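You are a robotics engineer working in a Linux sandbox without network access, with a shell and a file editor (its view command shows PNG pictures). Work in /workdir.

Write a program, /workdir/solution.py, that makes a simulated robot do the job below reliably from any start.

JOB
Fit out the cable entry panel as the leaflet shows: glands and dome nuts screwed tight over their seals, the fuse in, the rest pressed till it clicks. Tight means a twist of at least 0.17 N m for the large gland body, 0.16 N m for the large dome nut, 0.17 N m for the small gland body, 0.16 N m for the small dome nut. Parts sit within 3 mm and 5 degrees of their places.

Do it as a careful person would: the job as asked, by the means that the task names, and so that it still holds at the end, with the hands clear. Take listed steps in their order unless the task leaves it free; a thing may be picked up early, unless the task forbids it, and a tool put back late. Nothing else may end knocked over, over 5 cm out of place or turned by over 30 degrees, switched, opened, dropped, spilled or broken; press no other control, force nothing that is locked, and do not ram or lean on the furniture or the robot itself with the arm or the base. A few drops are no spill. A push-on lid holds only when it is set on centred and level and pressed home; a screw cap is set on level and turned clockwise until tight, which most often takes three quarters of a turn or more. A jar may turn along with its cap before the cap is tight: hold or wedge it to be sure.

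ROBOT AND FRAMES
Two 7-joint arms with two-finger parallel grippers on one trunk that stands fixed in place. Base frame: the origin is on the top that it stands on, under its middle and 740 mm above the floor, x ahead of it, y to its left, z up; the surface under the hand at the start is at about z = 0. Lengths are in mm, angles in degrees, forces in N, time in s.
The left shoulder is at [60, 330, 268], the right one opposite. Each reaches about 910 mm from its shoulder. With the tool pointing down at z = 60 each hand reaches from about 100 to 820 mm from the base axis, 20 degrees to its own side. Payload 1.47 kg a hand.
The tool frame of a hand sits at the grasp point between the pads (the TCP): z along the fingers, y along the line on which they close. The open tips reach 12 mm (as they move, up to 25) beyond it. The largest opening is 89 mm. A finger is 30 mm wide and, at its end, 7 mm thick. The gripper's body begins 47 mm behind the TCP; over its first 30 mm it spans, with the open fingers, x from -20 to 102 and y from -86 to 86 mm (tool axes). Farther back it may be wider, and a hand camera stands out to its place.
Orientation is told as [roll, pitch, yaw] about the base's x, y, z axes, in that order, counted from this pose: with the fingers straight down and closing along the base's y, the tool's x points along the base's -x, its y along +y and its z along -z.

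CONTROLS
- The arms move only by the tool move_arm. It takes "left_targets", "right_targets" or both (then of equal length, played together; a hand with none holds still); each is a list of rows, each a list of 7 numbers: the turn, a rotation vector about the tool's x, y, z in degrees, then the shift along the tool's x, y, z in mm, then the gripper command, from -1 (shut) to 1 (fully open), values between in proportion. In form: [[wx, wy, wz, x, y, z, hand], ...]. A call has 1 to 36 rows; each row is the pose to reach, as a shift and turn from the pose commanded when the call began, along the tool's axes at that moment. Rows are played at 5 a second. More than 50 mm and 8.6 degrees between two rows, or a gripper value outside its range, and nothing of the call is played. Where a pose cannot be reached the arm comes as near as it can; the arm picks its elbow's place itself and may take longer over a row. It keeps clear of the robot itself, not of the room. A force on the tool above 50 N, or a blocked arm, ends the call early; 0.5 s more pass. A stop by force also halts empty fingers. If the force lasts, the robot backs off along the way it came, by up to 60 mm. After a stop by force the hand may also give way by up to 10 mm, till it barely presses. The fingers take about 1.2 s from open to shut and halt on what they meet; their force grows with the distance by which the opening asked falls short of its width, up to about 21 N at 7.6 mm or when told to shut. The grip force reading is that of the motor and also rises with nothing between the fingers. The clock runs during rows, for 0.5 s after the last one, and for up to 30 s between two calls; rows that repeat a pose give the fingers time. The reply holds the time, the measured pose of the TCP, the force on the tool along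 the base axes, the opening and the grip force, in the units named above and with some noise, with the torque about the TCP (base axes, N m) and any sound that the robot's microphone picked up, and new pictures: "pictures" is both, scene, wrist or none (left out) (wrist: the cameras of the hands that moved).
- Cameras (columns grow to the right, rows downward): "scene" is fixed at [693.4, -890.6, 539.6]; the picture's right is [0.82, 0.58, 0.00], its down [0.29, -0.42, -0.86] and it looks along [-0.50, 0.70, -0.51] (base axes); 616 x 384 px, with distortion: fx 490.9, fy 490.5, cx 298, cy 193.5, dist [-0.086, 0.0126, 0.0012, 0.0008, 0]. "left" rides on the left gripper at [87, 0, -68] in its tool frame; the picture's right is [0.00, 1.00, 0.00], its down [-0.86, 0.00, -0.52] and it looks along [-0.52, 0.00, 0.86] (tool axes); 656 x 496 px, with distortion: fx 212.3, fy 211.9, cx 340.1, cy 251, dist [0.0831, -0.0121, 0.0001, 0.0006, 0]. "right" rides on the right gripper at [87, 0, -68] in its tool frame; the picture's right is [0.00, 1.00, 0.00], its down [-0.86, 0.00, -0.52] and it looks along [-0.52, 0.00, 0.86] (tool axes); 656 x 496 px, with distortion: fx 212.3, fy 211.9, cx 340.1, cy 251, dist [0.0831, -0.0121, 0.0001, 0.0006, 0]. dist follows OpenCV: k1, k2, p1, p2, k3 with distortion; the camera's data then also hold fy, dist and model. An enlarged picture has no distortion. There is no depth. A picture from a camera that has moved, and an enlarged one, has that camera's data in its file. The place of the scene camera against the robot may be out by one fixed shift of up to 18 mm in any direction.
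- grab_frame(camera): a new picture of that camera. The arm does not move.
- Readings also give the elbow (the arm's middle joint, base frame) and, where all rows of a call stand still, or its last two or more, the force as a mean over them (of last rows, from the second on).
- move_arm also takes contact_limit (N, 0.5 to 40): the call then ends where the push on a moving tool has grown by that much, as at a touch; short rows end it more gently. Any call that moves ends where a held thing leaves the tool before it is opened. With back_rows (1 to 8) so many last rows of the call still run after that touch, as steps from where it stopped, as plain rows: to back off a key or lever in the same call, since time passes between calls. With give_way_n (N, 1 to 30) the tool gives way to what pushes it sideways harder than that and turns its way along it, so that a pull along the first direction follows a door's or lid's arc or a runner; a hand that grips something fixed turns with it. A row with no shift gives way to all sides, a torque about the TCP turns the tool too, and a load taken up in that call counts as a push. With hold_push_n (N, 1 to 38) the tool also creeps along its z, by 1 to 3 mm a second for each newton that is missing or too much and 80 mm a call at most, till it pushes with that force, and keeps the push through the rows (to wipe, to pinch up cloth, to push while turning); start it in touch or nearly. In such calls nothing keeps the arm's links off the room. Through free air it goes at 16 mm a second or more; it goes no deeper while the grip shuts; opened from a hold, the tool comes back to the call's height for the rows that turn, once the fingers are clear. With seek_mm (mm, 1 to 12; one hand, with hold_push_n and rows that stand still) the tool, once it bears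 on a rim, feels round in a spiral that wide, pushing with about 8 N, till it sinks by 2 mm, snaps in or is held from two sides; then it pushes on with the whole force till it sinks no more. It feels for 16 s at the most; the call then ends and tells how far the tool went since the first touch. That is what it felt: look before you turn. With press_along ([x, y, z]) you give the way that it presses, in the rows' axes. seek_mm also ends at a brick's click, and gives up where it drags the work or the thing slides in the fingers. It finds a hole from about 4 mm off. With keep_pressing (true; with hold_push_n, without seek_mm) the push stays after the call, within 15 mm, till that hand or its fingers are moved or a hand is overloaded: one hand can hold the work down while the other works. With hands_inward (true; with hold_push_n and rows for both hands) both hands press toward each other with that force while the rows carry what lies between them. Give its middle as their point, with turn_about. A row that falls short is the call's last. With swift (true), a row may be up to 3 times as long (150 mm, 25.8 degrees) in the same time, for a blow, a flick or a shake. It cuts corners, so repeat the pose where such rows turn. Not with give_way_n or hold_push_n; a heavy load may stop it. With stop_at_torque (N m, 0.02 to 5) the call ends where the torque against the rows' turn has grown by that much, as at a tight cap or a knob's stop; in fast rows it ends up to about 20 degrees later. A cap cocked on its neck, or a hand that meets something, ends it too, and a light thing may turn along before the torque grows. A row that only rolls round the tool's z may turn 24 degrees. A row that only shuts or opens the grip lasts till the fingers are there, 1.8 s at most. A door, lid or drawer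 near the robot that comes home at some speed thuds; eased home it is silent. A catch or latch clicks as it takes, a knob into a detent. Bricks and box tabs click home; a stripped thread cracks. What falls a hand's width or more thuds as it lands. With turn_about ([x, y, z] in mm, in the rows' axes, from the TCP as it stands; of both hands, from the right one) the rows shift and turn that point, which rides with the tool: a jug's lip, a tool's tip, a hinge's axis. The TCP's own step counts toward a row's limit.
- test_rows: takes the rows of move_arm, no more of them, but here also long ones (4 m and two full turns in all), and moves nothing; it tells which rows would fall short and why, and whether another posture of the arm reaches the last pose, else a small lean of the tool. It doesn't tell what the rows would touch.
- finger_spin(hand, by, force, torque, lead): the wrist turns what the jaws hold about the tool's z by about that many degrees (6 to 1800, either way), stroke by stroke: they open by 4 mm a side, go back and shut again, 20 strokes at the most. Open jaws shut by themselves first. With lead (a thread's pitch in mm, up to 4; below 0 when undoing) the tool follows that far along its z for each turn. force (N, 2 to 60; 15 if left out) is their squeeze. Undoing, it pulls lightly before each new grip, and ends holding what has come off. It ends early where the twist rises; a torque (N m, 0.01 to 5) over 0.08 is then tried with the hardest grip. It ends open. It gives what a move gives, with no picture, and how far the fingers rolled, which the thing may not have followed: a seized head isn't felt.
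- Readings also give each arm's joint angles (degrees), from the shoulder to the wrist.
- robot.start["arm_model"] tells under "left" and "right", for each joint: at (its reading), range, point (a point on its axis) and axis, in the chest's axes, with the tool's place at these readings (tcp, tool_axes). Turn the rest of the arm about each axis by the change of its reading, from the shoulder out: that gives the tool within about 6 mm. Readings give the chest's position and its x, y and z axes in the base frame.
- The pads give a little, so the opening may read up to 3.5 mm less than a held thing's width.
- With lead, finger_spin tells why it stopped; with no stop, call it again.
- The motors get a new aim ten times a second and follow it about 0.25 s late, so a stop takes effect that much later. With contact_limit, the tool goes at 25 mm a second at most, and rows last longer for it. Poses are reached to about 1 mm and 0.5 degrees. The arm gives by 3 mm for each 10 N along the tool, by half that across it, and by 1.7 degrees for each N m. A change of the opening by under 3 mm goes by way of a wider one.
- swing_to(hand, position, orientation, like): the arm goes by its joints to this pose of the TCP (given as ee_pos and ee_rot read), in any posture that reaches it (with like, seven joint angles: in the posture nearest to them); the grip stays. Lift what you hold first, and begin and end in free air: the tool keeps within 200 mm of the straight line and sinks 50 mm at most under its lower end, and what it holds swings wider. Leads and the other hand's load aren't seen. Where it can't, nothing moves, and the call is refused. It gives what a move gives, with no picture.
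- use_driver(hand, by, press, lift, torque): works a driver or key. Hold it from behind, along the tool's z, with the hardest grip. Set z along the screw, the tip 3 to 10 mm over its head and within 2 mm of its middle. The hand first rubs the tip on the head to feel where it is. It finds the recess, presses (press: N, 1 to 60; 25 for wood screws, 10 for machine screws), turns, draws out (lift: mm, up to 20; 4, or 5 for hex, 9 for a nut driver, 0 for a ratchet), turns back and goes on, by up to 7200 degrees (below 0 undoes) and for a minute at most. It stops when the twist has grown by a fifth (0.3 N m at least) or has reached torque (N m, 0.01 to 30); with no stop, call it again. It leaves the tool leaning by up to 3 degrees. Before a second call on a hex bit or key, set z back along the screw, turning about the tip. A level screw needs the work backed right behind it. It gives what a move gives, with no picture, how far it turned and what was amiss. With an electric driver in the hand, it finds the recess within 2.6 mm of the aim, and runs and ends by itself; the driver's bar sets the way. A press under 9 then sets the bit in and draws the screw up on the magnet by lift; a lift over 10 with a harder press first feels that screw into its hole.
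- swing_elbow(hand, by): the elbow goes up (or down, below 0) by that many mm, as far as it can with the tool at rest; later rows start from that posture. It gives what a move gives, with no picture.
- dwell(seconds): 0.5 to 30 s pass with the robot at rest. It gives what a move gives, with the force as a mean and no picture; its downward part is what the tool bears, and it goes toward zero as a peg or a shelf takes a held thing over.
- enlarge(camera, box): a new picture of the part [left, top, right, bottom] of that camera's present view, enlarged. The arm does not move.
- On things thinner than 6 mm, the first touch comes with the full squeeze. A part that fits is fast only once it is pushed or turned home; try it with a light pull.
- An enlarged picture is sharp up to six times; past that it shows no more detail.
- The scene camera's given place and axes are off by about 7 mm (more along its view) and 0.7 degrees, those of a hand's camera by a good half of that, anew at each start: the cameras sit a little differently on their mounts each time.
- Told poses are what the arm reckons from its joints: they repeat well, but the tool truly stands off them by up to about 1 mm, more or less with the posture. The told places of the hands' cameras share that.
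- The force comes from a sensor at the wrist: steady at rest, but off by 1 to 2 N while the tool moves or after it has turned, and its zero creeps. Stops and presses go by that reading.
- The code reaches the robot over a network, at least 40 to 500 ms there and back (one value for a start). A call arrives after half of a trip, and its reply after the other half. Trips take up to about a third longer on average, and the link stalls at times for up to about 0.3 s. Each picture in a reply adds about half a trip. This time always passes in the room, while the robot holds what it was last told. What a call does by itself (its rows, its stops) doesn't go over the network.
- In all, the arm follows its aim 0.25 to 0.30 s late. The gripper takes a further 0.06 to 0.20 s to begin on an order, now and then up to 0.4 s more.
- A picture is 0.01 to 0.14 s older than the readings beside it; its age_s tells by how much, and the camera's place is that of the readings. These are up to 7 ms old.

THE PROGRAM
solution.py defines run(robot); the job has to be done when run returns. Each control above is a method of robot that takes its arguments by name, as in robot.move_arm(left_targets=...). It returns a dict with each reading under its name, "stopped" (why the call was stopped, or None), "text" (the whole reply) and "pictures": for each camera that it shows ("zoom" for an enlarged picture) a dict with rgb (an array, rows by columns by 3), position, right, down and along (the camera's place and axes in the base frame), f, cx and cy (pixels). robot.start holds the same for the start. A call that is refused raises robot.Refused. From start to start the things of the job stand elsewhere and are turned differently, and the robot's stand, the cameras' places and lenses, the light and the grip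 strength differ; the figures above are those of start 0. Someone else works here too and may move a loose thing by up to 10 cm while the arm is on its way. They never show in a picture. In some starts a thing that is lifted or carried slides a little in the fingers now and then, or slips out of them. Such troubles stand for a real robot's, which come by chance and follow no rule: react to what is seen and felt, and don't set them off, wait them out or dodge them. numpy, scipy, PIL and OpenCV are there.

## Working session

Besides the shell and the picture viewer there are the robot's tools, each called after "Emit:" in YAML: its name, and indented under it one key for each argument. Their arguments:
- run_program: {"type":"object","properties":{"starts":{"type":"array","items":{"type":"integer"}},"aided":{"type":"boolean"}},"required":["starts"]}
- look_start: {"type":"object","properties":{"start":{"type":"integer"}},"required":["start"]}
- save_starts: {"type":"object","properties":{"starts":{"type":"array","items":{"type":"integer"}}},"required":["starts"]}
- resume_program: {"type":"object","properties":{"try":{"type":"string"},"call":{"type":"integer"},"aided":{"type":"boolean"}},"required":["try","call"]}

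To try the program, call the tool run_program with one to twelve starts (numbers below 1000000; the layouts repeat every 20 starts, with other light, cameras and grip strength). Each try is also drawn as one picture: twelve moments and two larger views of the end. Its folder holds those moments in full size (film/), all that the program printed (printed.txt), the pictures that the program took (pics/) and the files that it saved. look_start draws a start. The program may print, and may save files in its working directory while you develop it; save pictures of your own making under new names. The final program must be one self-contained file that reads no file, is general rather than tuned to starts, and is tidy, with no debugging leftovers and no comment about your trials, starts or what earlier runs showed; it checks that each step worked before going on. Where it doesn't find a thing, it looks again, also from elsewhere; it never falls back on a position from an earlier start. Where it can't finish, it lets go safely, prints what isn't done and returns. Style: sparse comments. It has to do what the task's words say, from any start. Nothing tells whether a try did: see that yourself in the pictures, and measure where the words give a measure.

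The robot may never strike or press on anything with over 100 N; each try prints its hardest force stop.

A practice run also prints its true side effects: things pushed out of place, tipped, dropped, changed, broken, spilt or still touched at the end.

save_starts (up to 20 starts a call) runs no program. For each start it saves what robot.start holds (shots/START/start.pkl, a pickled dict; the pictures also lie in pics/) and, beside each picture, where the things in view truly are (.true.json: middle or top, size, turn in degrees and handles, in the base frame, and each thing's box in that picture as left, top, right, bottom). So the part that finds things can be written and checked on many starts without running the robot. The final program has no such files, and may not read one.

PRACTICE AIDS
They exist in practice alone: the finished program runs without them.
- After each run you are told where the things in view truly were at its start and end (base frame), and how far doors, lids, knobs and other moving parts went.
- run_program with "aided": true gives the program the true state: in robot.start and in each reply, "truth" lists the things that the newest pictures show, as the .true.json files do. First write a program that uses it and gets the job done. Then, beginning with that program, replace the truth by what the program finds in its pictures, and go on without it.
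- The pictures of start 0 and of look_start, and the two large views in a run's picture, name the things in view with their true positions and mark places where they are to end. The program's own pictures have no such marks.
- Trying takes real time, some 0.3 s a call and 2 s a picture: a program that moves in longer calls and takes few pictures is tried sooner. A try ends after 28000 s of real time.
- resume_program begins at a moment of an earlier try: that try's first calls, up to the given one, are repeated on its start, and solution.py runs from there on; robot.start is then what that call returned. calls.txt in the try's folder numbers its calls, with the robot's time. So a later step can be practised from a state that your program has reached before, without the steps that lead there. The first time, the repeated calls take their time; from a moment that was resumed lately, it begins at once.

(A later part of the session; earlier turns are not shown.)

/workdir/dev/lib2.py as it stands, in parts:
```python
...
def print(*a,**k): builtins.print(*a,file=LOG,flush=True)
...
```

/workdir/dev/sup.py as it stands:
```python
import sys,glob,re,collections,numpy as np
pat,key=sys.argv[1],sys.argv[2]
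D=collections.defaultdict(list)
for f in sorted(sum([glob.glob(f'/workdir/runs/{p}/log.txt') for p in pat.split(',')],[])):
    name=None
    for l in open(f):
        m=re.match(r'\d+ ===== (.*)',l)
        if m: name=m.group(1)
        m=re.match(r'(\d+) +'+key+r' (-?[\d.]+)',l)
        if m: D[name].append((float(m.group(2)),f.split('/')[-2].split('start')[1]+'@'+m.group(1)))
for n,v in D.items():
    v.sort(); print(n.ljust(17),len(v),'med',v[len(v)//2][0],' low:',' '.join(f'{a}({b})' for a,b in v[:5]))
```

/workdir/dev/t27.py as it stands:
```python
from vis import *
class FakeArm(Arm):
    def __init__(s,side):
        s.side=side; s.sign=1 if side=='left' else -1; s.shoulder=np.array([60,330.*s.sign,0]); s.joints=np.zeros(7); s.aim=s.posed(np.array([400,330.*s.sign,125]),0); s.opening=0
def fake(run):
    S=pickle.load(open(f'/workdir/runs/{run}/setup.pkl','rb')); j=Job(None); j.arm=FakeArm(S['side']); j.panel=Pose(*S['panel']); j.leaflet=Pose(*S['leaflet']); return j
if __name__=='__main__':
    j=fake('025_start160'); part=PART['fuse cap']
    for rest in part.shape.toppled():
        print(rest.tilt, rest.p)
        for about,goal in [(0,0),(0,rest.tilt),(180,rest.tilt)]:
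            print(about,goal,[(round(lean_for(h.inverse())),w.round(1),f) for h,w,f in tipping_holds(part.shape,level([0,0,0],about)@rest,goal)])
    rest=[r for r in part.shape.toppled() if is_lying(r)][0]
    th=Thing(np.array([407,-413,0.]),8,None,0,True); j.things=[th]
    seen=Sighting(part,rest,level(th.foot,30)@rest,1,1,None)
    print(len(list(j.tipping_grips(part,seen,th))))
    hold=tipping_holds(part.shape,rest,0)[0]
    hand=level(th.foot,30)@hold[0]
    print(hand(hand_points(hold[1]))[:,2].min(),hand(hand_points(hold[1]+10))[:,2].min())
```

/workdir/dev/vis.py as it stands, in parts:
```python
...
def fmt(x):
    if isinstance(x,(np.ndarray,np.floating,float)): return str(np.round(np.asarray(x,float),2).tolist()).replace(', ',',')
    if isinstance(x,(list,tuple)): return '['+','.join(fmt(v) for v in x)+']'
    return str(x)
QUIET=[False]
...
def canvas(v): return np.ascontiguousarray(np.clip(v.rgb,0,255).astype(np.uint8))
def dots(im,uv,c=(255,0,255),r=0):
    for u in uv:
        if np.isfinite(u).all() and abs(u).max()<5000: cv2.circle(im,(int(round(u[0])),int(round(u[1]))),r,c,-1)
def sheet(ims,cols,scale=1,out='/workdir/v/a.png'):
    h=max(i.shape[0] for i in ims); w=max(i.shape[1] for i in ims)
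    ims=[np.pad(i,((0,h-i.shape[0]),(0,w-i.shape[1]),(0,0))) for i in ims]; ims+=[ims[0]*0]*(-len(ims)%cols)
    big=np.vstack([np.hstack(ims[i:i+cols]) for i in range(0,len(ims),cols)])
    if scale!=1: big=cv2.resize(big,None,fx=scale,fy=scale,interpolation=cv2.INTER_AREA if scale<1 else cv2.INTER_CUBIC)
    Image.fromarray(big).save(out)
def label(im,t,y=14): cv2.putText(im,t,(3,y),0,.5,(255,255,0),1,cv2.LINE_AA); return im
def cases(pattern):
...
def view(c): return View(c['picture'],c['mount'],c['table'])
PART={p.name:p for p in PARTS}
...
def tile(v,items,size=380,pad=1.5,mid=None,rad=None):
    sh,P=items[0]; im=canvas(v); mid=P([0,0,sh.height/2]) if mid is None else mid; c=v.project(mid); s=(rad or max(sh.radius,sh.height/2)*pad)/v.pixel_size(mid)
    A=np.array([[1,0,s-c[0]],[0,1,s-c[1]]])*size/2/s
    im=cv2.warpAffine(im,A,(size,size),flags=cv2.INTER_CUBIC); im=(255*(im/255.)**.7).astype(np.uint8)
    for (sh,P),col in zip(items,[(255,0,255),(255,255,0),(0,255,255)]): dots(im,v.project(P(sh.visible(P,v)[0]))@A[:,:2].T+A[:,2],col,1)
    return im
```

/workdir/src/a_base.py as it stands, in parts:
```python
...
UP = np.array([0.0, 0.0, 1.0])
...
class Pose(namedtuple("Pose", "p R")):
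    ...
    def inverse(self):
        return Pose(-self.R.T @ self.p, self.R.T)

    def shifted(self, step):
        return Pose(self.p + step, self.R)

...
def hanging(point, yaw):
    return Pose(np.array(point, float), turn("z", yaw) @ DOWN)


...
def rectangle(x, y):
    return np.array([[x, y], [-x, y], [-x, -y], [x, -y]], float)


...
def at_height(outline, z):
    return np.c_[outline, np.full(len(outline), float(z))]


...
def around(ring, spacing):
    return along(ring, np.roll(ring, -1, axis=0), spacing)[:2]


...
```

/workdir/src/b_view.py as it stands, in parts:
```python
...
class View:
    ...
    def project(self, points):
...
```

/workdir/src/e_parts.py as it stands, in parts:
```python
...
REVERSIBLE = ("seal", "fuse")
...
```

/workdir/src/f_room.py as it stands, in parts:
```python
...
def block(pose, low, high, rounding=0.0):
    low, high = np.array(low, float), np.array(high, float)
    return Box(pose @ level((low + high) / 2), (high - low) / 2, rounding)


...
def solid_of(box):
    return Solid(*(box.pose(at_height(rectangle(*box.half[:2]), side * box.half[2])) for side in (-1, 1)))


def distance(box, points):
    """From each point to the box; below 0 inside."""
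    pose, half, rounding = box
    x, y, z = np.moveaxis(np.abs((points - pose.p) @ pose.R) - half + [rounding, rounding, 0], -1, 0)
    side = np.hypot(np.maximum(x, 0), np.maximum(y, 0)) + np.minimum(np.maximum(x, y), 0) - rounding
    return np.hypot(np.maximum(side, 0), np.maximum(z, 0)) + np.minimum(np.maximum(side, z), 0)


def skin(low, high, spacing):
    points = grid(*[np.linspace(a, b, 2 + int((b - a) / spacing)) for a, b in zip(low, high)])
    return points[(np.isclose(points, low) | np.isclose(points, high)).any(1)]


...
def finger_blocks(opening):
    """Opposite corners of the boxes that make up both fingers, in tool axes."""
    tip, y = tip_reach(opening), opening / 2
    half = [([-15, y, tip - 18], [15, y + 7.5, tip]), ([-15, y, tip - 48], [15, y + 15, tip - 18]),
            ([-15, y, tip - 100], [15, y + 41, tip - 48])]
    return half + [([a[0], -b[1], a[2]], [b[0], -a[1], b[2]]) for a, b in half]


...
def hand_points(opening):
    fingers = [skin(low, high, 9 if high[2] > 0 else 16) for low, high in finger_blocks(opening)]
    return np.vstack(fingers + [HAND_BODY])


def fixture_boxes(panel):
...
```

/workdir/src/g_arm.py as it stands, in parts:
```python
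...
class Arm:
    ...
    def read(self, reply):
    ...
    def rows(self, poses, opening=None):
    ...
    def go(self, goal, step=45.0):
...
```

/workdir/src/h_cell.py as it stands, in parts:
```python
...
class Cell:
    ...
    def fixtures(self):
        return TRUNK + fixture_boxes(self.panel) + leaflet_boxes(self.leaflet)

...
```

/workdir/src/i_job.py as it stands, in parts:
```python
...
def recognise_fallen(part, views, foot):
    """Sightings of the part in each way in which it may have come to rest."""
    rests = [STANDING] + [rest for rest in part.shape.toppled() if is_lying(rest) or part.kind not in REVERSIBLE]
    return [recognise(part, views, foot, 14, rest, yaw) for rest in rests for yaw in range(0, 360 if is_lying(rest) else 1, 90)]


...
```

```bash
cd /workdir/dev; cat > t32.py <<'E'
from t27 import *
run='027_start190'; j=fake(run); C=[c for c in cases(run) if 700<c['t']<725]
ims=[canvas(view(c)) for c in C]
hand=hanging([140.8,27.7,62.8],206.1); pts=hand(hand_points(50.6))
for k,b in enumerate(j.fixtures()): 
    d=distance(b,pts); 
    if d.min()<25: print(k,round(d.min(),1),fmt(j.panel.inverse()(pts[d.argmin()])))
print(j.panel.inverse()(hand.p), j.panel.yaw)
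for c in C:
    v=view(c); im=canvas(v)
    for b in finger_blocks(50.6)[::3]: dots(im,v.project(hand(skin(*b,3))))
    dots(im,v.project(j.panel(np.vstack([around(at_height(rectangle(157,56),-1),3)[0],around(at_height(rectangle(135,60),0),3)[0]]))),(255,255,0))
    ims.append(im)
sheet(ims,len(C),0.7)
E
python3 t32.py
```

```text
7 21.5 [156.48,-58.67,-4.67]
8 1.9 [158.92,-51.58,-4.67]
12 14.4 [175.39,-3.74,1.33]
13 22.6 [175.39,-3.74,7.33]
[181.34037162 -32.53969472  17.8       ] -134.91033561362485
```

View /workdir/v/a.png

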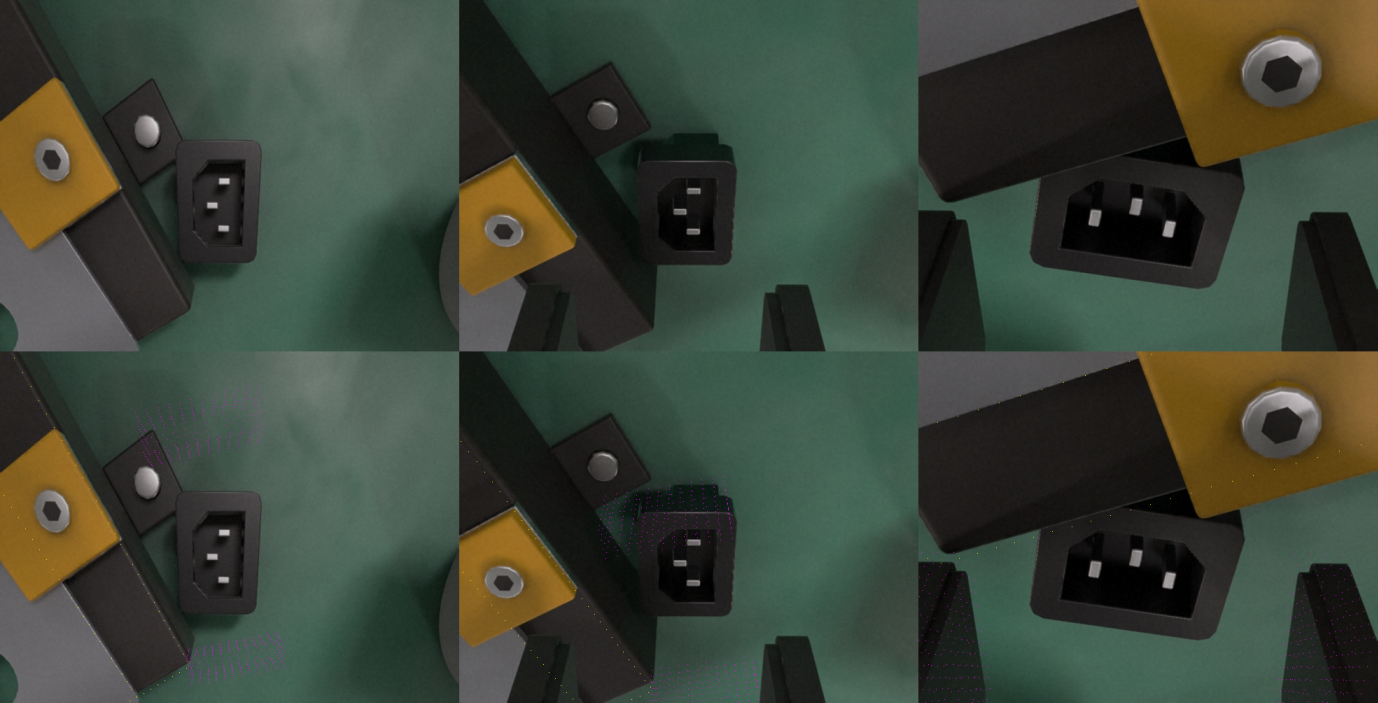

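```bash
cd /workdir/dev; cat > t33.py <<'E'
from t27 import *
QUIET[0]=True
def pairs(pat):
    C=cases(pat); fitted={}
    for a,b in zip(C,C[1:]):
        if a['tag']=='high' and b['tag']=='aslant':
            j=fake(a['run']); views=[view(a),view(b)]
            for v,c in zip(views,(a,b)):
                v.hand=c['hand']
                v.screens=[solid_of(x) for x in [block(c['hand'],*q) for q in finger_blocks(c['opening'])]+fixture_boxes(j.panel.shifted(-0.6*UP))[:2]]
            yield a,b,j,views
if __name__=='__main__':
    ims=[]; rows=[]
    for a,b,j,views in pairs('027_*'):
        part=PART[a['name']]; t=b['truth']; m=np.array(t['centre']); foot=np.array(a['extra'],float)
        s=max(recognise_fallen(part,views,foot),key=lambda s:s.weight); P=s.pose
        e=np.linalg.norm(P([0,0,part.shape.height/2])-m); dt=abs(P.tilt-t['tilt']); dt=min(dt,180-dt) if part.kind in REVERSIBLE else dt
        near=np.linalg.norm((m-foot)[:2])
        ok=e<3.5 and dt<12
        rows.append((ok,s.weight,f"{a['run'][-3:]}@{a['t']:.0f} {part.name[:12]} z{foot[2]:.0f} true{t['tilt']} got{P.tilt:.0f} s{s.support:.2f} w{s.weight:.1f} e{e:.0f} near{near:.0f}"))
        if not ok and (near<35 or s.weight>1.5): ims+=[label(tile(v,[(part.shape,P)],200,mid=foot+10*UP,rad=38),f"{a['run'][-3:]} {part.name[:9]} {s.weight:.1f}") for v in views]
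    print('TRUE',sum(r[0] for r in rows)); [print(' ',r[2]) for r in sorted(r for r in rows if r[0])[:10]]
    print('FALSE'); [print(' ',r[2]) for r in sorted((r for r in rows if not r[0]),reverse=True) if r[1]>1.5 or int(r[2].split('near')[1])<35]
    sheet(ims,8)
E
time python3 t33.py
```

```text
TRUE 102
  181@441 small dome n z0 true90 got90 s0.38 w2.4 e1 near2
  185@566 blue gland s z0 true0 got0 s0.43 w2.5 e1 near1
  191@722 green indica z0 true0 got0 s0.46 w2.6 e0 near1
  189@693 small dome n z0 true90 got90 s0.39 w2.7 e1 near1
  185@926 green indica z45 true0 got0 s0.53 w3.0 e1 near2
  187@737 fuse cap z45 true88 got90 s0.59 w3.4 e1 near3
  188@1238 fuse cap z0 true0 got0 s0.60 w3.6 e0 near0
  189@660 small dome n z0 true180 got180 s0.55 w3.7 e1 near3
  185@466 red gland se z0 true90 got90 s0.64 w3.7 e1 near4
  191@686 green indica z0 true81 got81 s0.51 w3.7 e1 near4
FALSE
  185@531 red gland se z0 true166 got0 s0.58 w4.2 e4 near2
  182@1069 fuse cap z45 true0 got90 s0.47 w3.1 e85 near78
  182@950 fuse cap z45 true0 got90 s0.42 w2.0 e236 near244
  182@1113 fuse cap z45 true0 got0 s0.39 w1.9 e10 near15
  182@820 fuse cap z45 true0 got90 s0.39 w1.8 e223 near209
  182@758 fuse cap z45 true0 got90 s0.37 w1.6 e72 near76
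  182@907 fuse cap z45 true0 got90 s0.37 w1.6 e72 near77
  182@866 fuse cap z45 true0 got90 s0.37 w1.6 e86 near78
  182@993 fuse cap z45 true0 got90 s0.37 w1.5 e85 near79
  182@1035 fuse cap z45 true0 got90 s0.36 w1.5 e85 near78
  180@217 small gland  z0 true0 got69 s-0.03 w-3.5 e8 near22
real	5m20.113s
user	5m20.104s
sys	0m11.312s
```

View /workdir/v/a.png

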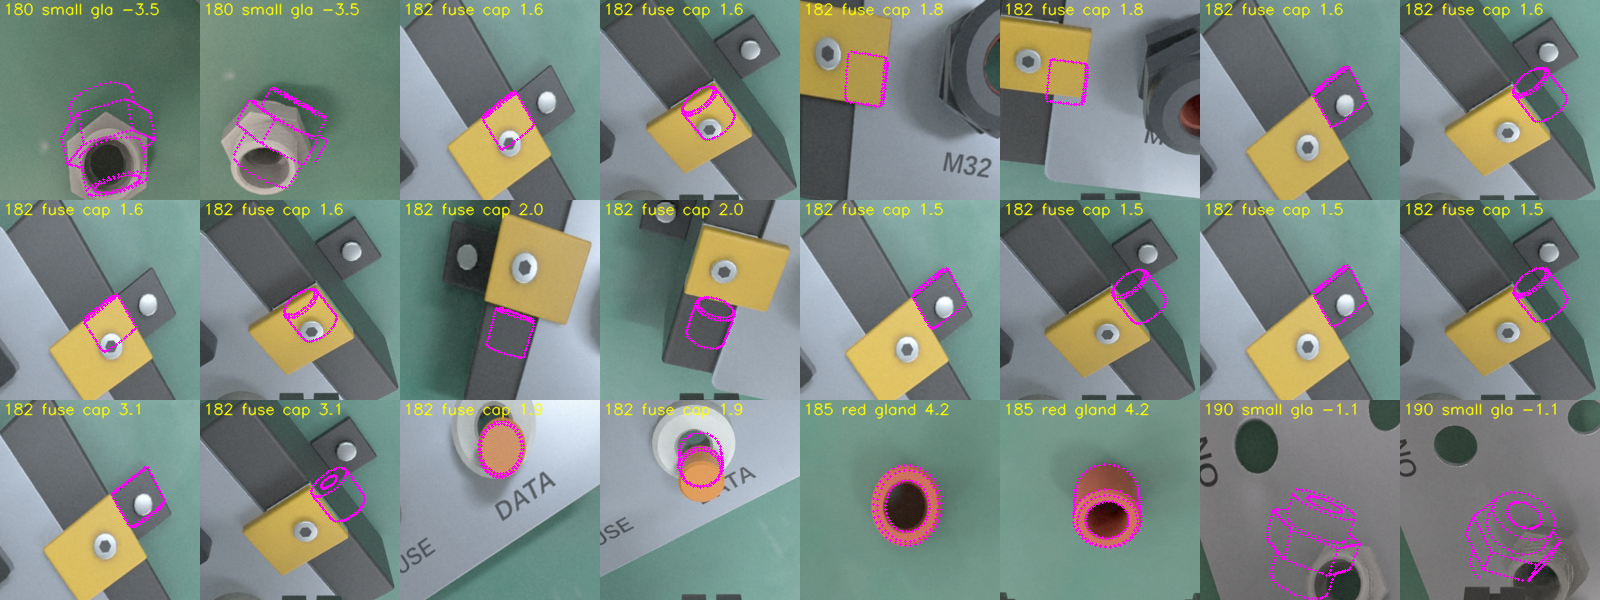

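```bash
cd /workdir
diff -rq src src_bak6; sed -n '/^def tone_of/,/^def lean_for/p' src/i_job.py; sed -n '/    def hover/,/    def grips/p' src/i_job.py
```

```text
Files src/a_base.py and src_bak6/a_base.py differ
Files src/b_view.py and src_bak6/b_view.py differ
Files src/d_shape.py and src_bak6/d_shape.py differ
Files src/h_cell.py and src_bak6/h_cell.py differ
Files src/i_job.py and src_bak6/i_job.py differ
def tone_of(shape, pose, view):
    top = shape.solids[-1].high
    return np.nanmedian(view.at(view.tones, pose(around(top * [0.85, 0.85, 1], 1.5)[0])), axis=0)


def is_lying(pose):
    return 20 < pose.tilt < 160


def recognise(part, views, foot, reach, rest=STANDING, first_yaw=0):
    """How the part would have to stand or lie near this place, and how well that agrees with the views."""
    shape, steps = part.shape, np.linspace(-reach, reach, 2 * int(reach / 0.9) + 1)
    yaws = first_yaw + np.arange(0, 90 if is_lying(rest) else shape.period or 1, 6)
    pose, _ = search(shape, views[:1], [level(foot, yaw) @ rest for yaw in yaws], grid(steps, steps, [0]), 0.7)
    spread = [2, 2, 0.5 if rest is STANDING else 1, 0, 0, 4 if len(yaws) > 1 else 0]
    pose, support = refine(shape, views, pose, spread, frame=pose @ rest.inverse())
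    if rest is STANDING:
        support -= 0.4 * max(0.0, np.nan_to_num(tone_gap(tone_of(shape, pose, views[0]), part.tone), nan=9.0) - 1)
    if len(views) > 1 and foot[2] == 0:
        support += 0.6 * min(0.0, np.mean([standing_out(shape, pose, view) for view in views]) - 0.7)
    return Sighting(part, rest, pose, support, (support - 0.2) * np.sqrt(len(shape.visible(pose, views[0])[0])), views)


def recognise_fallen(part, views, foot):
    """Sightings of the part in each way in which it may have come to rest."""
    rests = [STANDING] + [rest for rest in part.shape.toppled() if is_lying(rest) or part.kind not in REVERSIBLE]
    return [recognise(part, views, foot, 14, rest, yaw) for rest in rests for yaw in range(0, 360 if is_lying(rest) else 1, 90)]


def lean_for(held):
    def hover(self, thing, part):
        """Brings the camera as nearly over the thing as it can go and looks at it."""
        arm = self.arm
        width = part.shape.across(0)
        grip = thing.foot + (part.tips + tip_reach(width)) * UP
        hands = self.handiest([arm.posed(grip, twist) for twist in range(-165, 166, 15)], width + 12, thing)
        others = [arm.posed(grip, twist) for twist in (0, 60, -60, 120, -120)]
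        for hand in hands[:4] + others:
            for offset, z in ((87, 125), (87, 175), (45, 135), (45, 200)):
                goal = Pose(np.r_[hand([-offset, 0, 0])[:2], z + thing.foot[2]], hand.R)
                clear = clearances(self.boxes(), [goal], hand_points(arm.opening)).min() > 12
                if clear and abs(arm.twist(goal) - arm.twist(hand)) < 60 and self.travel(goal):
                    side = 66 if thing.racked and thing.radius < 4 else 42 if thing.stray else 36
                    return self.look(thing.foot + grid([-side, side], [-side, side], [0, 32]))
        return None

    def look_aslant(self, thing):
        """A second view of the thing from further back."""
        arm = self.arm
        for turned in (0, 45, -45, 90, -90):
            goal = hanging(np.r_[thing.foot[:2], arm.aim.p[2]], arm.aim.yaw + turned) @ level([15, 0, 0])
            clear = clearances(self.boxes(), [goal], hand_points(arm.opening)).min() > 12
            if clear and abs(arm.twist(goal)) < MAX_TWIST and self.travel(goal):
                break
        return self.look(thing.foot + grid([-42, 42], [-42, 42], [0, 32]))

    def examine(self, thing, part, view):
        """A sighting of what the thing is, if it is any part that is standing, or this one in any position."""
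        reach = 14.0 if thing.stray else 9.0
        if thing.racked and thing.radius < 4:
            steps = np.arange(-6, 6.1)
            rack, _ = search(RACK, [view], [self.rack @ level([0, 0, 0], yaw) for yaw in range(-4, 5)],
                             grid(steps, steps, [0]), 1.0)
            thing.foot, reach = rack(SOCKETS[1]), 2.0
        done = [fitted.name for fitted, _ in self.fitted]
        kin = [other for other in PARTS if other.name not in done and (other.kind == "fuse") == (part.kind == "fuse")]
        best = max((recognise(other, [view], thing.foot, reach) for other in kin), key=lambda seen: seen.support)
        keep("case", "high", part.name, thing.foot)
        if not thing.racked and (thing.stray or best.support < 0.45):
            views = [view, self.look_aslant(thing)]
            sightings = [recognise(best.part, views, thing.foot, reach)] + recognise_fallen(part, views, thing.foot)
            best = max(sightings, key=lambda seen: seen.weight)
            keep("case", "aslant", part.name, thing.foot)
        trace(" examine", thing.foot, best.part.name, round(best.rest.tilt), best.support, truth(best.part, best.pose))
        if best.support < 0.36:
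            return None
        shape = best.part.shape
        thing.foot = np.r_[best.pose(shape.middle)[:2], thing.foot[2]]
        thing.radius = np.linalg.norm((best.pose(shape.corners) - thing.foot)[:, :2], axis=1).max() - 2
        thing.is_not, thing.doubt = {other.name for other in PARTS if other is not best.part}, -5.0
        self.things = [thing] + [other for other in self.things
                                 if np.linalg.norm(other.foot - thing.foot) > thing.radius + 6]
        return best

    def find(self, part):
        """Goes through the likely things; surveys the table anew when they turn out to be elsewhere."""
        for survey in (None, SURVEY, OTHER_SURVEY):
            if survey:
                self.survey(survey)
            suspects = [thing for thing in self.suspects if np.linalg.norm(thing.foot - self.hole(part).p) > 6]
            self.suspects = []
            for thing in sorted(self.things + suspects, key=lambda thing: thing.unlike(part))[:8]:
                if part.name not in thing.is_not and thing.unlike(part) < 3.5:
                    thing.is_not.add(part.name)
                    view = self.hover(thing, part)
                    seen = view and self.examine(thing, part, view)
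                    if seen and seen.part is part:
                        return thing, seen
                    if not (seen or survey or thing.stray):
                        break
        return None, None

    def grips(self, part, pose, thing):
```

```bash
cd /workdir; grep -E "examine|SETBACK|grip |low|NOW|set down" runs/027_start191/log.txt | awk '$1>860 && $1<1095' | cut -c1-170 | head -24; echo; grep -E "examine|SETBACK|grip |low|NOW|stock" runs/027_start180/log.txt | awk '$1>895' | cut -c1-210 | head -20; echo; grep -E "examine|SETBACK|NOW|stock|inspect|no way" runs/027_start190/log.txt | awk '$1>175 && $1<480' | cut -c1-230 | head -24
```

```text
863 NOW fuse [359.0,-182.0,48.0] 90 [32.0,13.0,3.0] seen
868  examine [594.65,-210.4,4.0] fuse 0 0.39 TRUTH e[234.43,-28.95,-27.98] foot44.0 yaw-148.0 eyaw-0.0 tilt90
872  grip [<[593.43,-210.95,52.65] y-180.0 t0.0>,180.0,6.2,17.2,None] -12.58 [18.5,26.1,-6.4,109.4,3.9,44.9,10.1]
872  low 0.07 [-0.0,-0.1,0.03] TRUTH e[234.43,-29.05,-27.95] foot44.0 yaw-148.0 eyaw-0.0 tilt90
872 SETBACK fuse it is no longer where it was seen
890 NOW fuse [359.0,-182.0,48.0] 90 [32.0,13.0,3.0] seen
896  examine [594.65,-212.4,4.0] fuse 0 0.3 TRUTH e[234.16,-29.33,-27.99] foot44.0 yaw-148.0 eyaw-0.0 tilt90
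912 NOW fuse [359.0,-182.0,48.0] 90 [32.0,13.0,3.0] seen
918  examine [594.65,-210.4,4.0] fuse 0 0.36 TRUTH e[234.27,-29.04,-27.98] foot44.0 yaw-148.0 eyaw-0.0 tilt90
922  grip [<[593.27,-211.04,52.65] y-180.0 t0.0>,180.0,6.2,17.2,None] -12.58 [16.2,26.0,-4.0,109.5,2.5,44.6,10.8]
922  low 0.08 [-0.07,0.27,0.03] TRUTH e[234.2,-28.77,-27.96] foot44.0 yaw-148.0 eyaw-0.0 tilt90
922 SETBACK fuse it is no longer where it was seen
939 NOW fuse [359.0,-182.0,48.0] 90 [32.0,13.0,3.0] seen
945  examine [594.65,-210.4,4.0] fuse 0 0.38 TRUTH e[234.26,-28.75,-27.98] foot44.0 yaw-148.0 eyaw-0.0 tilt90
949  grip [<[593.26,-210.75,52.65] y-180.0 t0.0>,180.0,6.2,17.2,None] -12.6 [16.7,26.2,-4.5,109.3,2.8,44.9,10.7]
949  low 0.06 [0.0,-0.09,0.04] TRUTH e[234.27,-28.84,-27.94] foot44.0 yaw-148.0 eyaw-0.0 tilt90
949 SETBACK fuse it is no longer where it was seen
966 NOW fuse [359.0,-182.0,48.0] 90 [32.0,13.0,3.0] seen
972  examine [594.65,-210.4,4.0] fuse 0 0.25 TRUTH e[234.24,-29.05,-27.98] foot44.0 yaw-148.0 eyaw-0.0 tilt90
988 NOW fuse [359.0,-182.0,48.0] 90 [32.0,13.0,3.0] seen
994  examine [594.65,-212.4,4.0] fuse 0 0.31 TRUTH e[233.41,-29.04,-28.03] foot44.0 yaw-148.0 eyaw-0.0 tilt90
996  examine [556.11,-194.13,4.0] fuse 0 0.19 TRUTH e[193.33,-12.77,-28.0] foot44.0 yaw-148.0 eyaw-0.0 tilt90
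998  examine [629.2,-226.67,4.0] fuse 0 0.25 TRUTH e[267.45,-47.74,-28.0] foot44.0 yaw-148.0 eyaw-0.0 tilt90
1003  examine [353.95,-187.23,45.0] fuse 90 0.75 TRUTH e[-0.48,-0.38,-0.89] foot44.0 yaw-148.0 eyaw-0.0 tilt90

900 stock 3 [[[369.0,-290.0,45.0],0.5],[[208.0,-71.0,45.0],1.0],[[282.0,-150.0,45.0],1.0],[[319.0,-224.0,45.0],1.1],[[317.0,-180.0,45.0],1.1],[[155.0,-139.0,45.0],1.1],[[172.0,-617.0,0.0],1.1],[[133.0,-596.0,0.
900 NOW fuse cap [366.0,-289.0,52.0] 0 [114.0,-7.0,7.0] seen
907  examine [369.41,-289.94,45.0] fuse cap 0 0.65 TRUTH e[0.03,0.16,0.69] foot45.0 yaw-48.0 eyaw-0.0 tilt0
914  grip [<[375.55,-298.35,79.1] y-45.0 t15.0>,315.0,15.8,25.8,-15.0] 129.27 [-10.1,-10.9,9.6,147.8,14.7,54.7,-145.6]
914  low 0.83 [0.26,0.0,0.64] TRUTH e[0.29,0.16,1.33] foot45.0 yaw-48.0 eyaw-0.0 tilt0
924 SETBACK fuse cap the fingers did not close on it
942 stock 3 [[[370.0,-289.0,45.0],0.5],[[276.0,-148.0,45.0],0.9],[[205.0,-74.0,45.0],0.9],[[315.0,-179.0,45.0],0.9],[[326.0,-237.0,45.0],1.0],[[249.0,-190.0,45.0],1.0],[[173.0,-619.0,0.0],1.1],[[139.0,-594.0,0.
942 NOW fuse cap [366.0,-288.0,52.0] 0 [113.0,-7.0,7.0] seen
949  examine [369.62,-289.46,45.0] fuse cap 0 0.77 TRUTH e[-0.79,0.71,0.8] foot45.0 yaw-46.0 eyaw-0.0 tilt0
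957  grip [<[374.72,-296.81,79.1] y-45.0 t15.0>,315.0,15.8,25.8,-15.0] 128.98 [-12.7,-10.9,12.4,147.7,15.6,55.1,-145.9]
957  low 0.8 [0.29,0.64,0.25] TRUTH e[-0.5,1.35,1.05] foot45.0 yaw-46.0 eyaw-0.0 tilt0
966 SETBACK fuse cap the fingers did not close on it
984 stock 3 [[[370.0,-288.0,45.0],0.5],[[207.0,-73.0,45.0],1.0],[[283.0,-152.0,45.0],1.0],[[364.0,-347.0,45.0],1.1],[[173.0,-617.0,0.0],1.0],[[139.0,-591.0,0.0],1.1]]
984 NOW fuse cap [366.0,-286.0,52.0] 0 [112.0,-5.0,7.0] seen
991  examine [369.64,-288.17,45.0] fuse cap 0 0.77 TRUTH e[-0.62,0.76,0.68] foot45.0 yaw-51.0 eyaw-0.0 tilt0
997  grip [<[371.48,-295.8,79.41] y120.0 t12.0>,120.0,15.8,25.8,12.0] -66.27 [-62.5,-30.6,61.6,150.1,42.5,61.8,27.5]
997  low 0.76 [-0.04,-0.12,-0.07] TRUTH e[-0.66,0.64,0.6] foot45.0 yaw-51.0 eyaw-0.0 tilt0
1015  examine [390.77,-443.27,0.0] fuse cap 0 0.7 TRUTH e[-0.19,0.19,0.41] foot0.0 yaw-70.0 eyaw-0.0 tilt0
1018  grip [<[390.81,-443.81,28.45] y105.0 t0.0>,105.0,15.8,26.8,None] -56.02 [-94.2,-18.4,79.2,151.7,31.5,35.9,33.3]
1018  low 0.79 [0.18,0.05,0.41] TRUTH e[-0.02,0.24,0.82] foot0.0 yaw-70.0 eyaw-0.0 tilt0

181 stock 15 [[[114.0,477.0,0.0],0.2],[[310.0,142.0,45.0],0.6],[[294.0,110.0,45.0],0.9],[[167.0,42.0,45.0],1.1],[[348.0,154.0,45.0],1.1],[[248.0,53.0,45.0],1.1]]
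181 NOW small gland body [307.0,141.0,57.0] 19 [-16.0,5.0,12.0] seen
186  examine [575.08,350.11,0.0] small dome nut 0 0.85 TRUTH e[0.48,0.5,0.62] foot0.0 yaw-87.0 eyaw0.3 tilt0
190  examine [183.22,-158.7,0.0] white grommet 0 0.94 TRUTH e[0.58,-0.1,0.0] foot0.0 yaw-104.0 eyaw-0.0 tilt0
203  examine [114.21,476.91,0.0] small gland body 90 -0.26 TRUTH e[-179.94,349.2,-41.79] foot35.0 yaw-123.0 eyaw3.5 tilt19
215  examine [268.87,-43.85,4.0] white grommet 0 0.12 TRUTH e[88.46,114.1,3.5] foot0.0 yaw-104.0 eyaw-0.0 tilt0
232 stock 16 [[[116.0,465.0,0.0],0.0],[[124.0,449.0,0.0],0.0],[[120.0,480.0,0.0],0.2],[[50.0,38.0,0.0],0.0],[[309.0,142.0,45.0],0.6],[[290.0,110.0,45.0],0.9],[[167.0,41.0,45.0],1.0],[[347.0,155.0,45.0],1.1]]
232 NOW small gland body [307.0,141.0,57.0] 19 [-16.0,5.0,12.0] seen
240  examine [183.18,-159.06,0.0] white grommet 0 0.94 TRUTH e[0.37,-0.27,-0.18] foot0.0 yaw-104.0 eyaw-0.0 tilt0
244  examine [575.3,349.26,0.0] small dome nut 0 0.85 TRUTH e[0.33,0.45,0.6] foot0.0 yaw-87.0 eyaw0.2 tilt0
257  examine [123.93,449.13,0.0] small gland body 90 -0.28 TRUTH e[-191.88,315.82,-42.28] foot35.0 yaw-123.0 eyaw5.9 tilt19
269  examine [116.28,465.09,0.0] small gland body 90 -0.22 TRUTH e[-192.93,332.82,-41.68] foot35.0 yaw-123.0 eyaw4.4 tilt19
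280  examine [268.87,-43.85,4.0] small dome nut 0 0.13 TRUTH e[-304.97,-392.6,3.5] foot0.0 yaw-87.0 eyaw-2.8 tilt0
280   no way to [103.55,437.97,200.0] 0.0 6
291  examine [120.38,479.71,0.0] small gland body 90 -0.25 TRUTH e[-199.24,326.89,-41.78] foot35.0 yaw-123.0 eyaw-0.4 tilt19
305  examine [49.68,38.01,0.0] small gland body 90 -0.15 TRUTH e[-268.43,-115.11,-42.16] foot35.0 yaw-123.0 eyaw18.1 tilt19
316  examine [290.42,110.36,45.0] small gland body 103 0.13 TRUTH e[-5.35,-19.01,3.12] foot35.0 yaw-123.0 eyaw-14.1 tilt19
346 stock 14 [[[-69.0,297.0,0.0],1.5],[[138.0,29.0,0.0],0.0],[[-78.0,271.0,0.0],1.6],[[544.0,-287.0,0.0],1.9],[[530.0,-298.0,0.0],1.9],[[379.0,-123.0,0.0],1.0]]
346 NOW small gland body [307.0,141.0,57.0] 19 [-16.0,5.0,12.0] seen
353  examine [183.66,-159.04,0.0] white grommet 0 0.95 TRUTH e[0.01,-0.52,-0.15] foot0.0 yaw-104.0 eyaw-0.0 tilt0
358  examine [575.14,348.87,0.0] small dome nut 0 0.86 TRUTH e[0.4,0.4,0.4] foot0.0 yaw-87.0 eyaw0.1 tilt0
362  examine [267.87,-43.85,4.0] fuse holder 0 0.11 TRUTH e[-36.67,-16.03,-0.53] foot4.0 yaw-156.0 eyaw-0.0 tilt0
372  examine [379.32,-122.51,0.0] small gland body 90 -0.12 TRUTH e[87.11,-251.84,-41.52] foot35.0 yaw-123.0 eyaw16.1 tilt19
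382  examine [137.63,28.78,0.0] mains inlet 0 0.62 TRUTH e[-0.11,-0.77,-0.59] foot0.0 yaw-74.0 eyaw-0.4 tilt0
```

```bash
cd /workdir; python3 - <<'E'
import glob,re
for f in sorted(glob.glob('runs/02[0-7]*/log.txt')):
    L=open(f).read().split('\n')
    for i,l in enumerate(L):
        if 'SETBACK' in l and 'slipped' in l and not any('FORCED' in x or 'DROPPED' in x for x in L[i-3:i]):
            print(f.split('/')[1], l[:60])
            for x in L[i-5:i]:
                if 'move' in x or 'way to' in x: print('     ',re.sub(' +',' ',x)[:230])
E
```

```text
023_start117 409 SETBACK small dome nut it slipped out of the fingers
      403 move 9 {contact_limit:6} p[603.2,397.4,27.3] e[-0.29,-0.3,-0.32] yaw309.6 F[0.1,-0.1,-0.1] M0.01 o40.8 q7 147.2 
      404 move 1 p[603.3,397.4,27.5] e[-0.19,-0.3,-0.12] yaw309.6 F[-0.1,-0.1,0.1] M0.00 o30.3 q7 147.2 
      406 move 1 p[603.3,397.4,27.5] e[-0.19,-0.3,-0.12] yaw309.6 F[0.0,0.0,0.0] M0.00 o30.3 q7 147.2 
      406 way to [305.75,213.6,113.73] 150.03 at 125.0
      409 move 13 p[406.5,277.8,123.0] e[100.75,64.2,9.27] yaw311.7 F[0.2,0.7,0.0] M0.00 o0.0 q7 118.7 stopped in row 10 ): the held thing left the tool; the commanded pose is now the ['heard: thud']
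023_start117 447 SETBACK small dome nut it slipped out of the fingers
      442 move 9 {contact_limit:6} p[602.9,399.0,27.8] e[-0.58,1.09,0.18] yaw200.7 F[0.2,0.3,0.2] M0.00 o41.1 q7 24.3 
      443 move 1 p[602.9,399.0,27.9] e[-0.58,1.09,0.28] yaw200.7 F[0.2,0.1,0.3] M0.00 o30.3 q7 24.3 
      444 move 1 p[602.9,399.0,27.9] e[-0.58,1.09,0.28] yaw200.7 F[0.2,0.0,0.4] M0.00 o30.3 q7 24.3 
      444 way to [305.97,213.61,114.23] 150.01 at 125.0
      447 move 18 p[485.4,324.0,124.9] e[179.43,110.39,10.67] yaw246.8 F[0.4,0.6,-0.4] M0.01 o0.0 q7 67.6 stopped in row 11 ): the held thing left the tool; the commanded pose is now the ['heard: thud']
023_start121 294 SETBACK blue gland seal it slipped out of the fingers
      289 move 5 {contact_limit:6} p[515.7,408.4,40.6] e[0.07,-0.45,0.19] yaw300.1 F[0.4,0.1,-0.3] M0.00 o28.3 q7 70.5 
      290 move 1 p[515.6,408.4,40.5] e[-0.03,-0.45,0.09] yaw300.1 F[0.2,-0.1,0.2] M0.00 o17.3 q7 70.5 
      291 move 1 p[515.6,408.4,40.5] e[-0.03,-0.45,0.09] yaw300.1 F[0.2,-0.2,0.2] M0.00 o17.3 q7 70.5 
      291 way to [307.32,212.96,118.15] 105.07 at 118.15
      294 move 12 p[379.7,213.3,117.0] e[72.38,0.34,-1.15] yaw265.2 F[-0.1,0.4,0.5] M-0.02 o0.0 q7 67.3 stopped in row 11 ): the held thing left the tool; the commanded pose is now the ['heard: thud']
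023_start131 603 SETBACK white grommet it slipped out of the fingers
      598 move 5 {contact_limit:6} p[470.7,-397.2,34.5] e[-0.08,0.28,0.46] yaw90.0 F[0.0,0.0,0.0] M0.01 o40.9 q7 89.3 
      599 move 1 p[470.6,-397.2,34.4] e[-0.18,0.28,0.36] yaw90.0 F[-0.3,-0.2,0.1] M0.01 o28.8 q7 89.4 
      600 move 1 p[470.6,-397.2,34.4] e[-0.18,0.28,0.36] yaw90.0 F[-0.1,0.1,-0.1] M0.01 o28.8 q7 89.4 
      600 way to [374.38,-250.76,88.64] 0.0 at 88.64
      603 move 17 p[353.5,-304.0,88.7] e[-20.88,-53.24,0.06] yaw154.4 F[0.4,-0.3,-0.1] M-0.01 o0.0 q7 18.4 stopped in row 13 d): the held thing left the tool; the commanded pose is now th 
025_start163 417 SETBACK small dome nut it slipped out of the fingers
      411 way to [557.46,-497.01,37.41] 61.81 at 125.0
      414 move 22 p[385.8,-218.4,124.2] e[-171.66,278.61,86.79] yaw258.8 F[0.6,-2.4,0.9] M-0.04 o0.0 q7 -51.2 stopped in row 13 d): the held thing left the tool; the commanded pose is now th ['heard: thud']
      414 way to [565.9,-502.23,37.41] 92.06 at 125.0
      417 move 11 p[567.2,-497.9,37.4] e[1.3,4.33,-0.01] yaw253.7 F[-0.4,0.0,0.5] M-0.06 o0.0 q7 -101.8 
027_start184 802 SETBACK white grommet it slipped out of the fingers
      796 move 9 {contact_limit:6} p[471.4,-377.8,34.1] e[0.5,0.39,0.01] yaw179.9 F[0.2,0.1,0.2] M0.00 o40.7 q7 -17.7 
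      798 move 1 p[471.3,-377.7,34.0] e[0.4,0.49,-0.09] yaw179.9 F[0.1,0.0,0.2] M0.00 o29.2 q7 -17.7 
      799 move 1 p[471.3,-377.8,34.0] e[0.4,0.39,-0.09] yaw179.9 F[0.1,0.0,0.2] M0.00 o29.2 q7 -17.7 
      799 way to [339.97,-213.57,87.98] 44.93 at 87.98
      802 move 12 p[335.9,-275.9,88.4] e[-4.07,-62.33,0.42] yaw221.3 F[0.2,-0.1,-0.3] M0.00 o0.0 q7 -15.5 stopped in row 9 (): the held thing left the tool; the commanded pose is now the 
```

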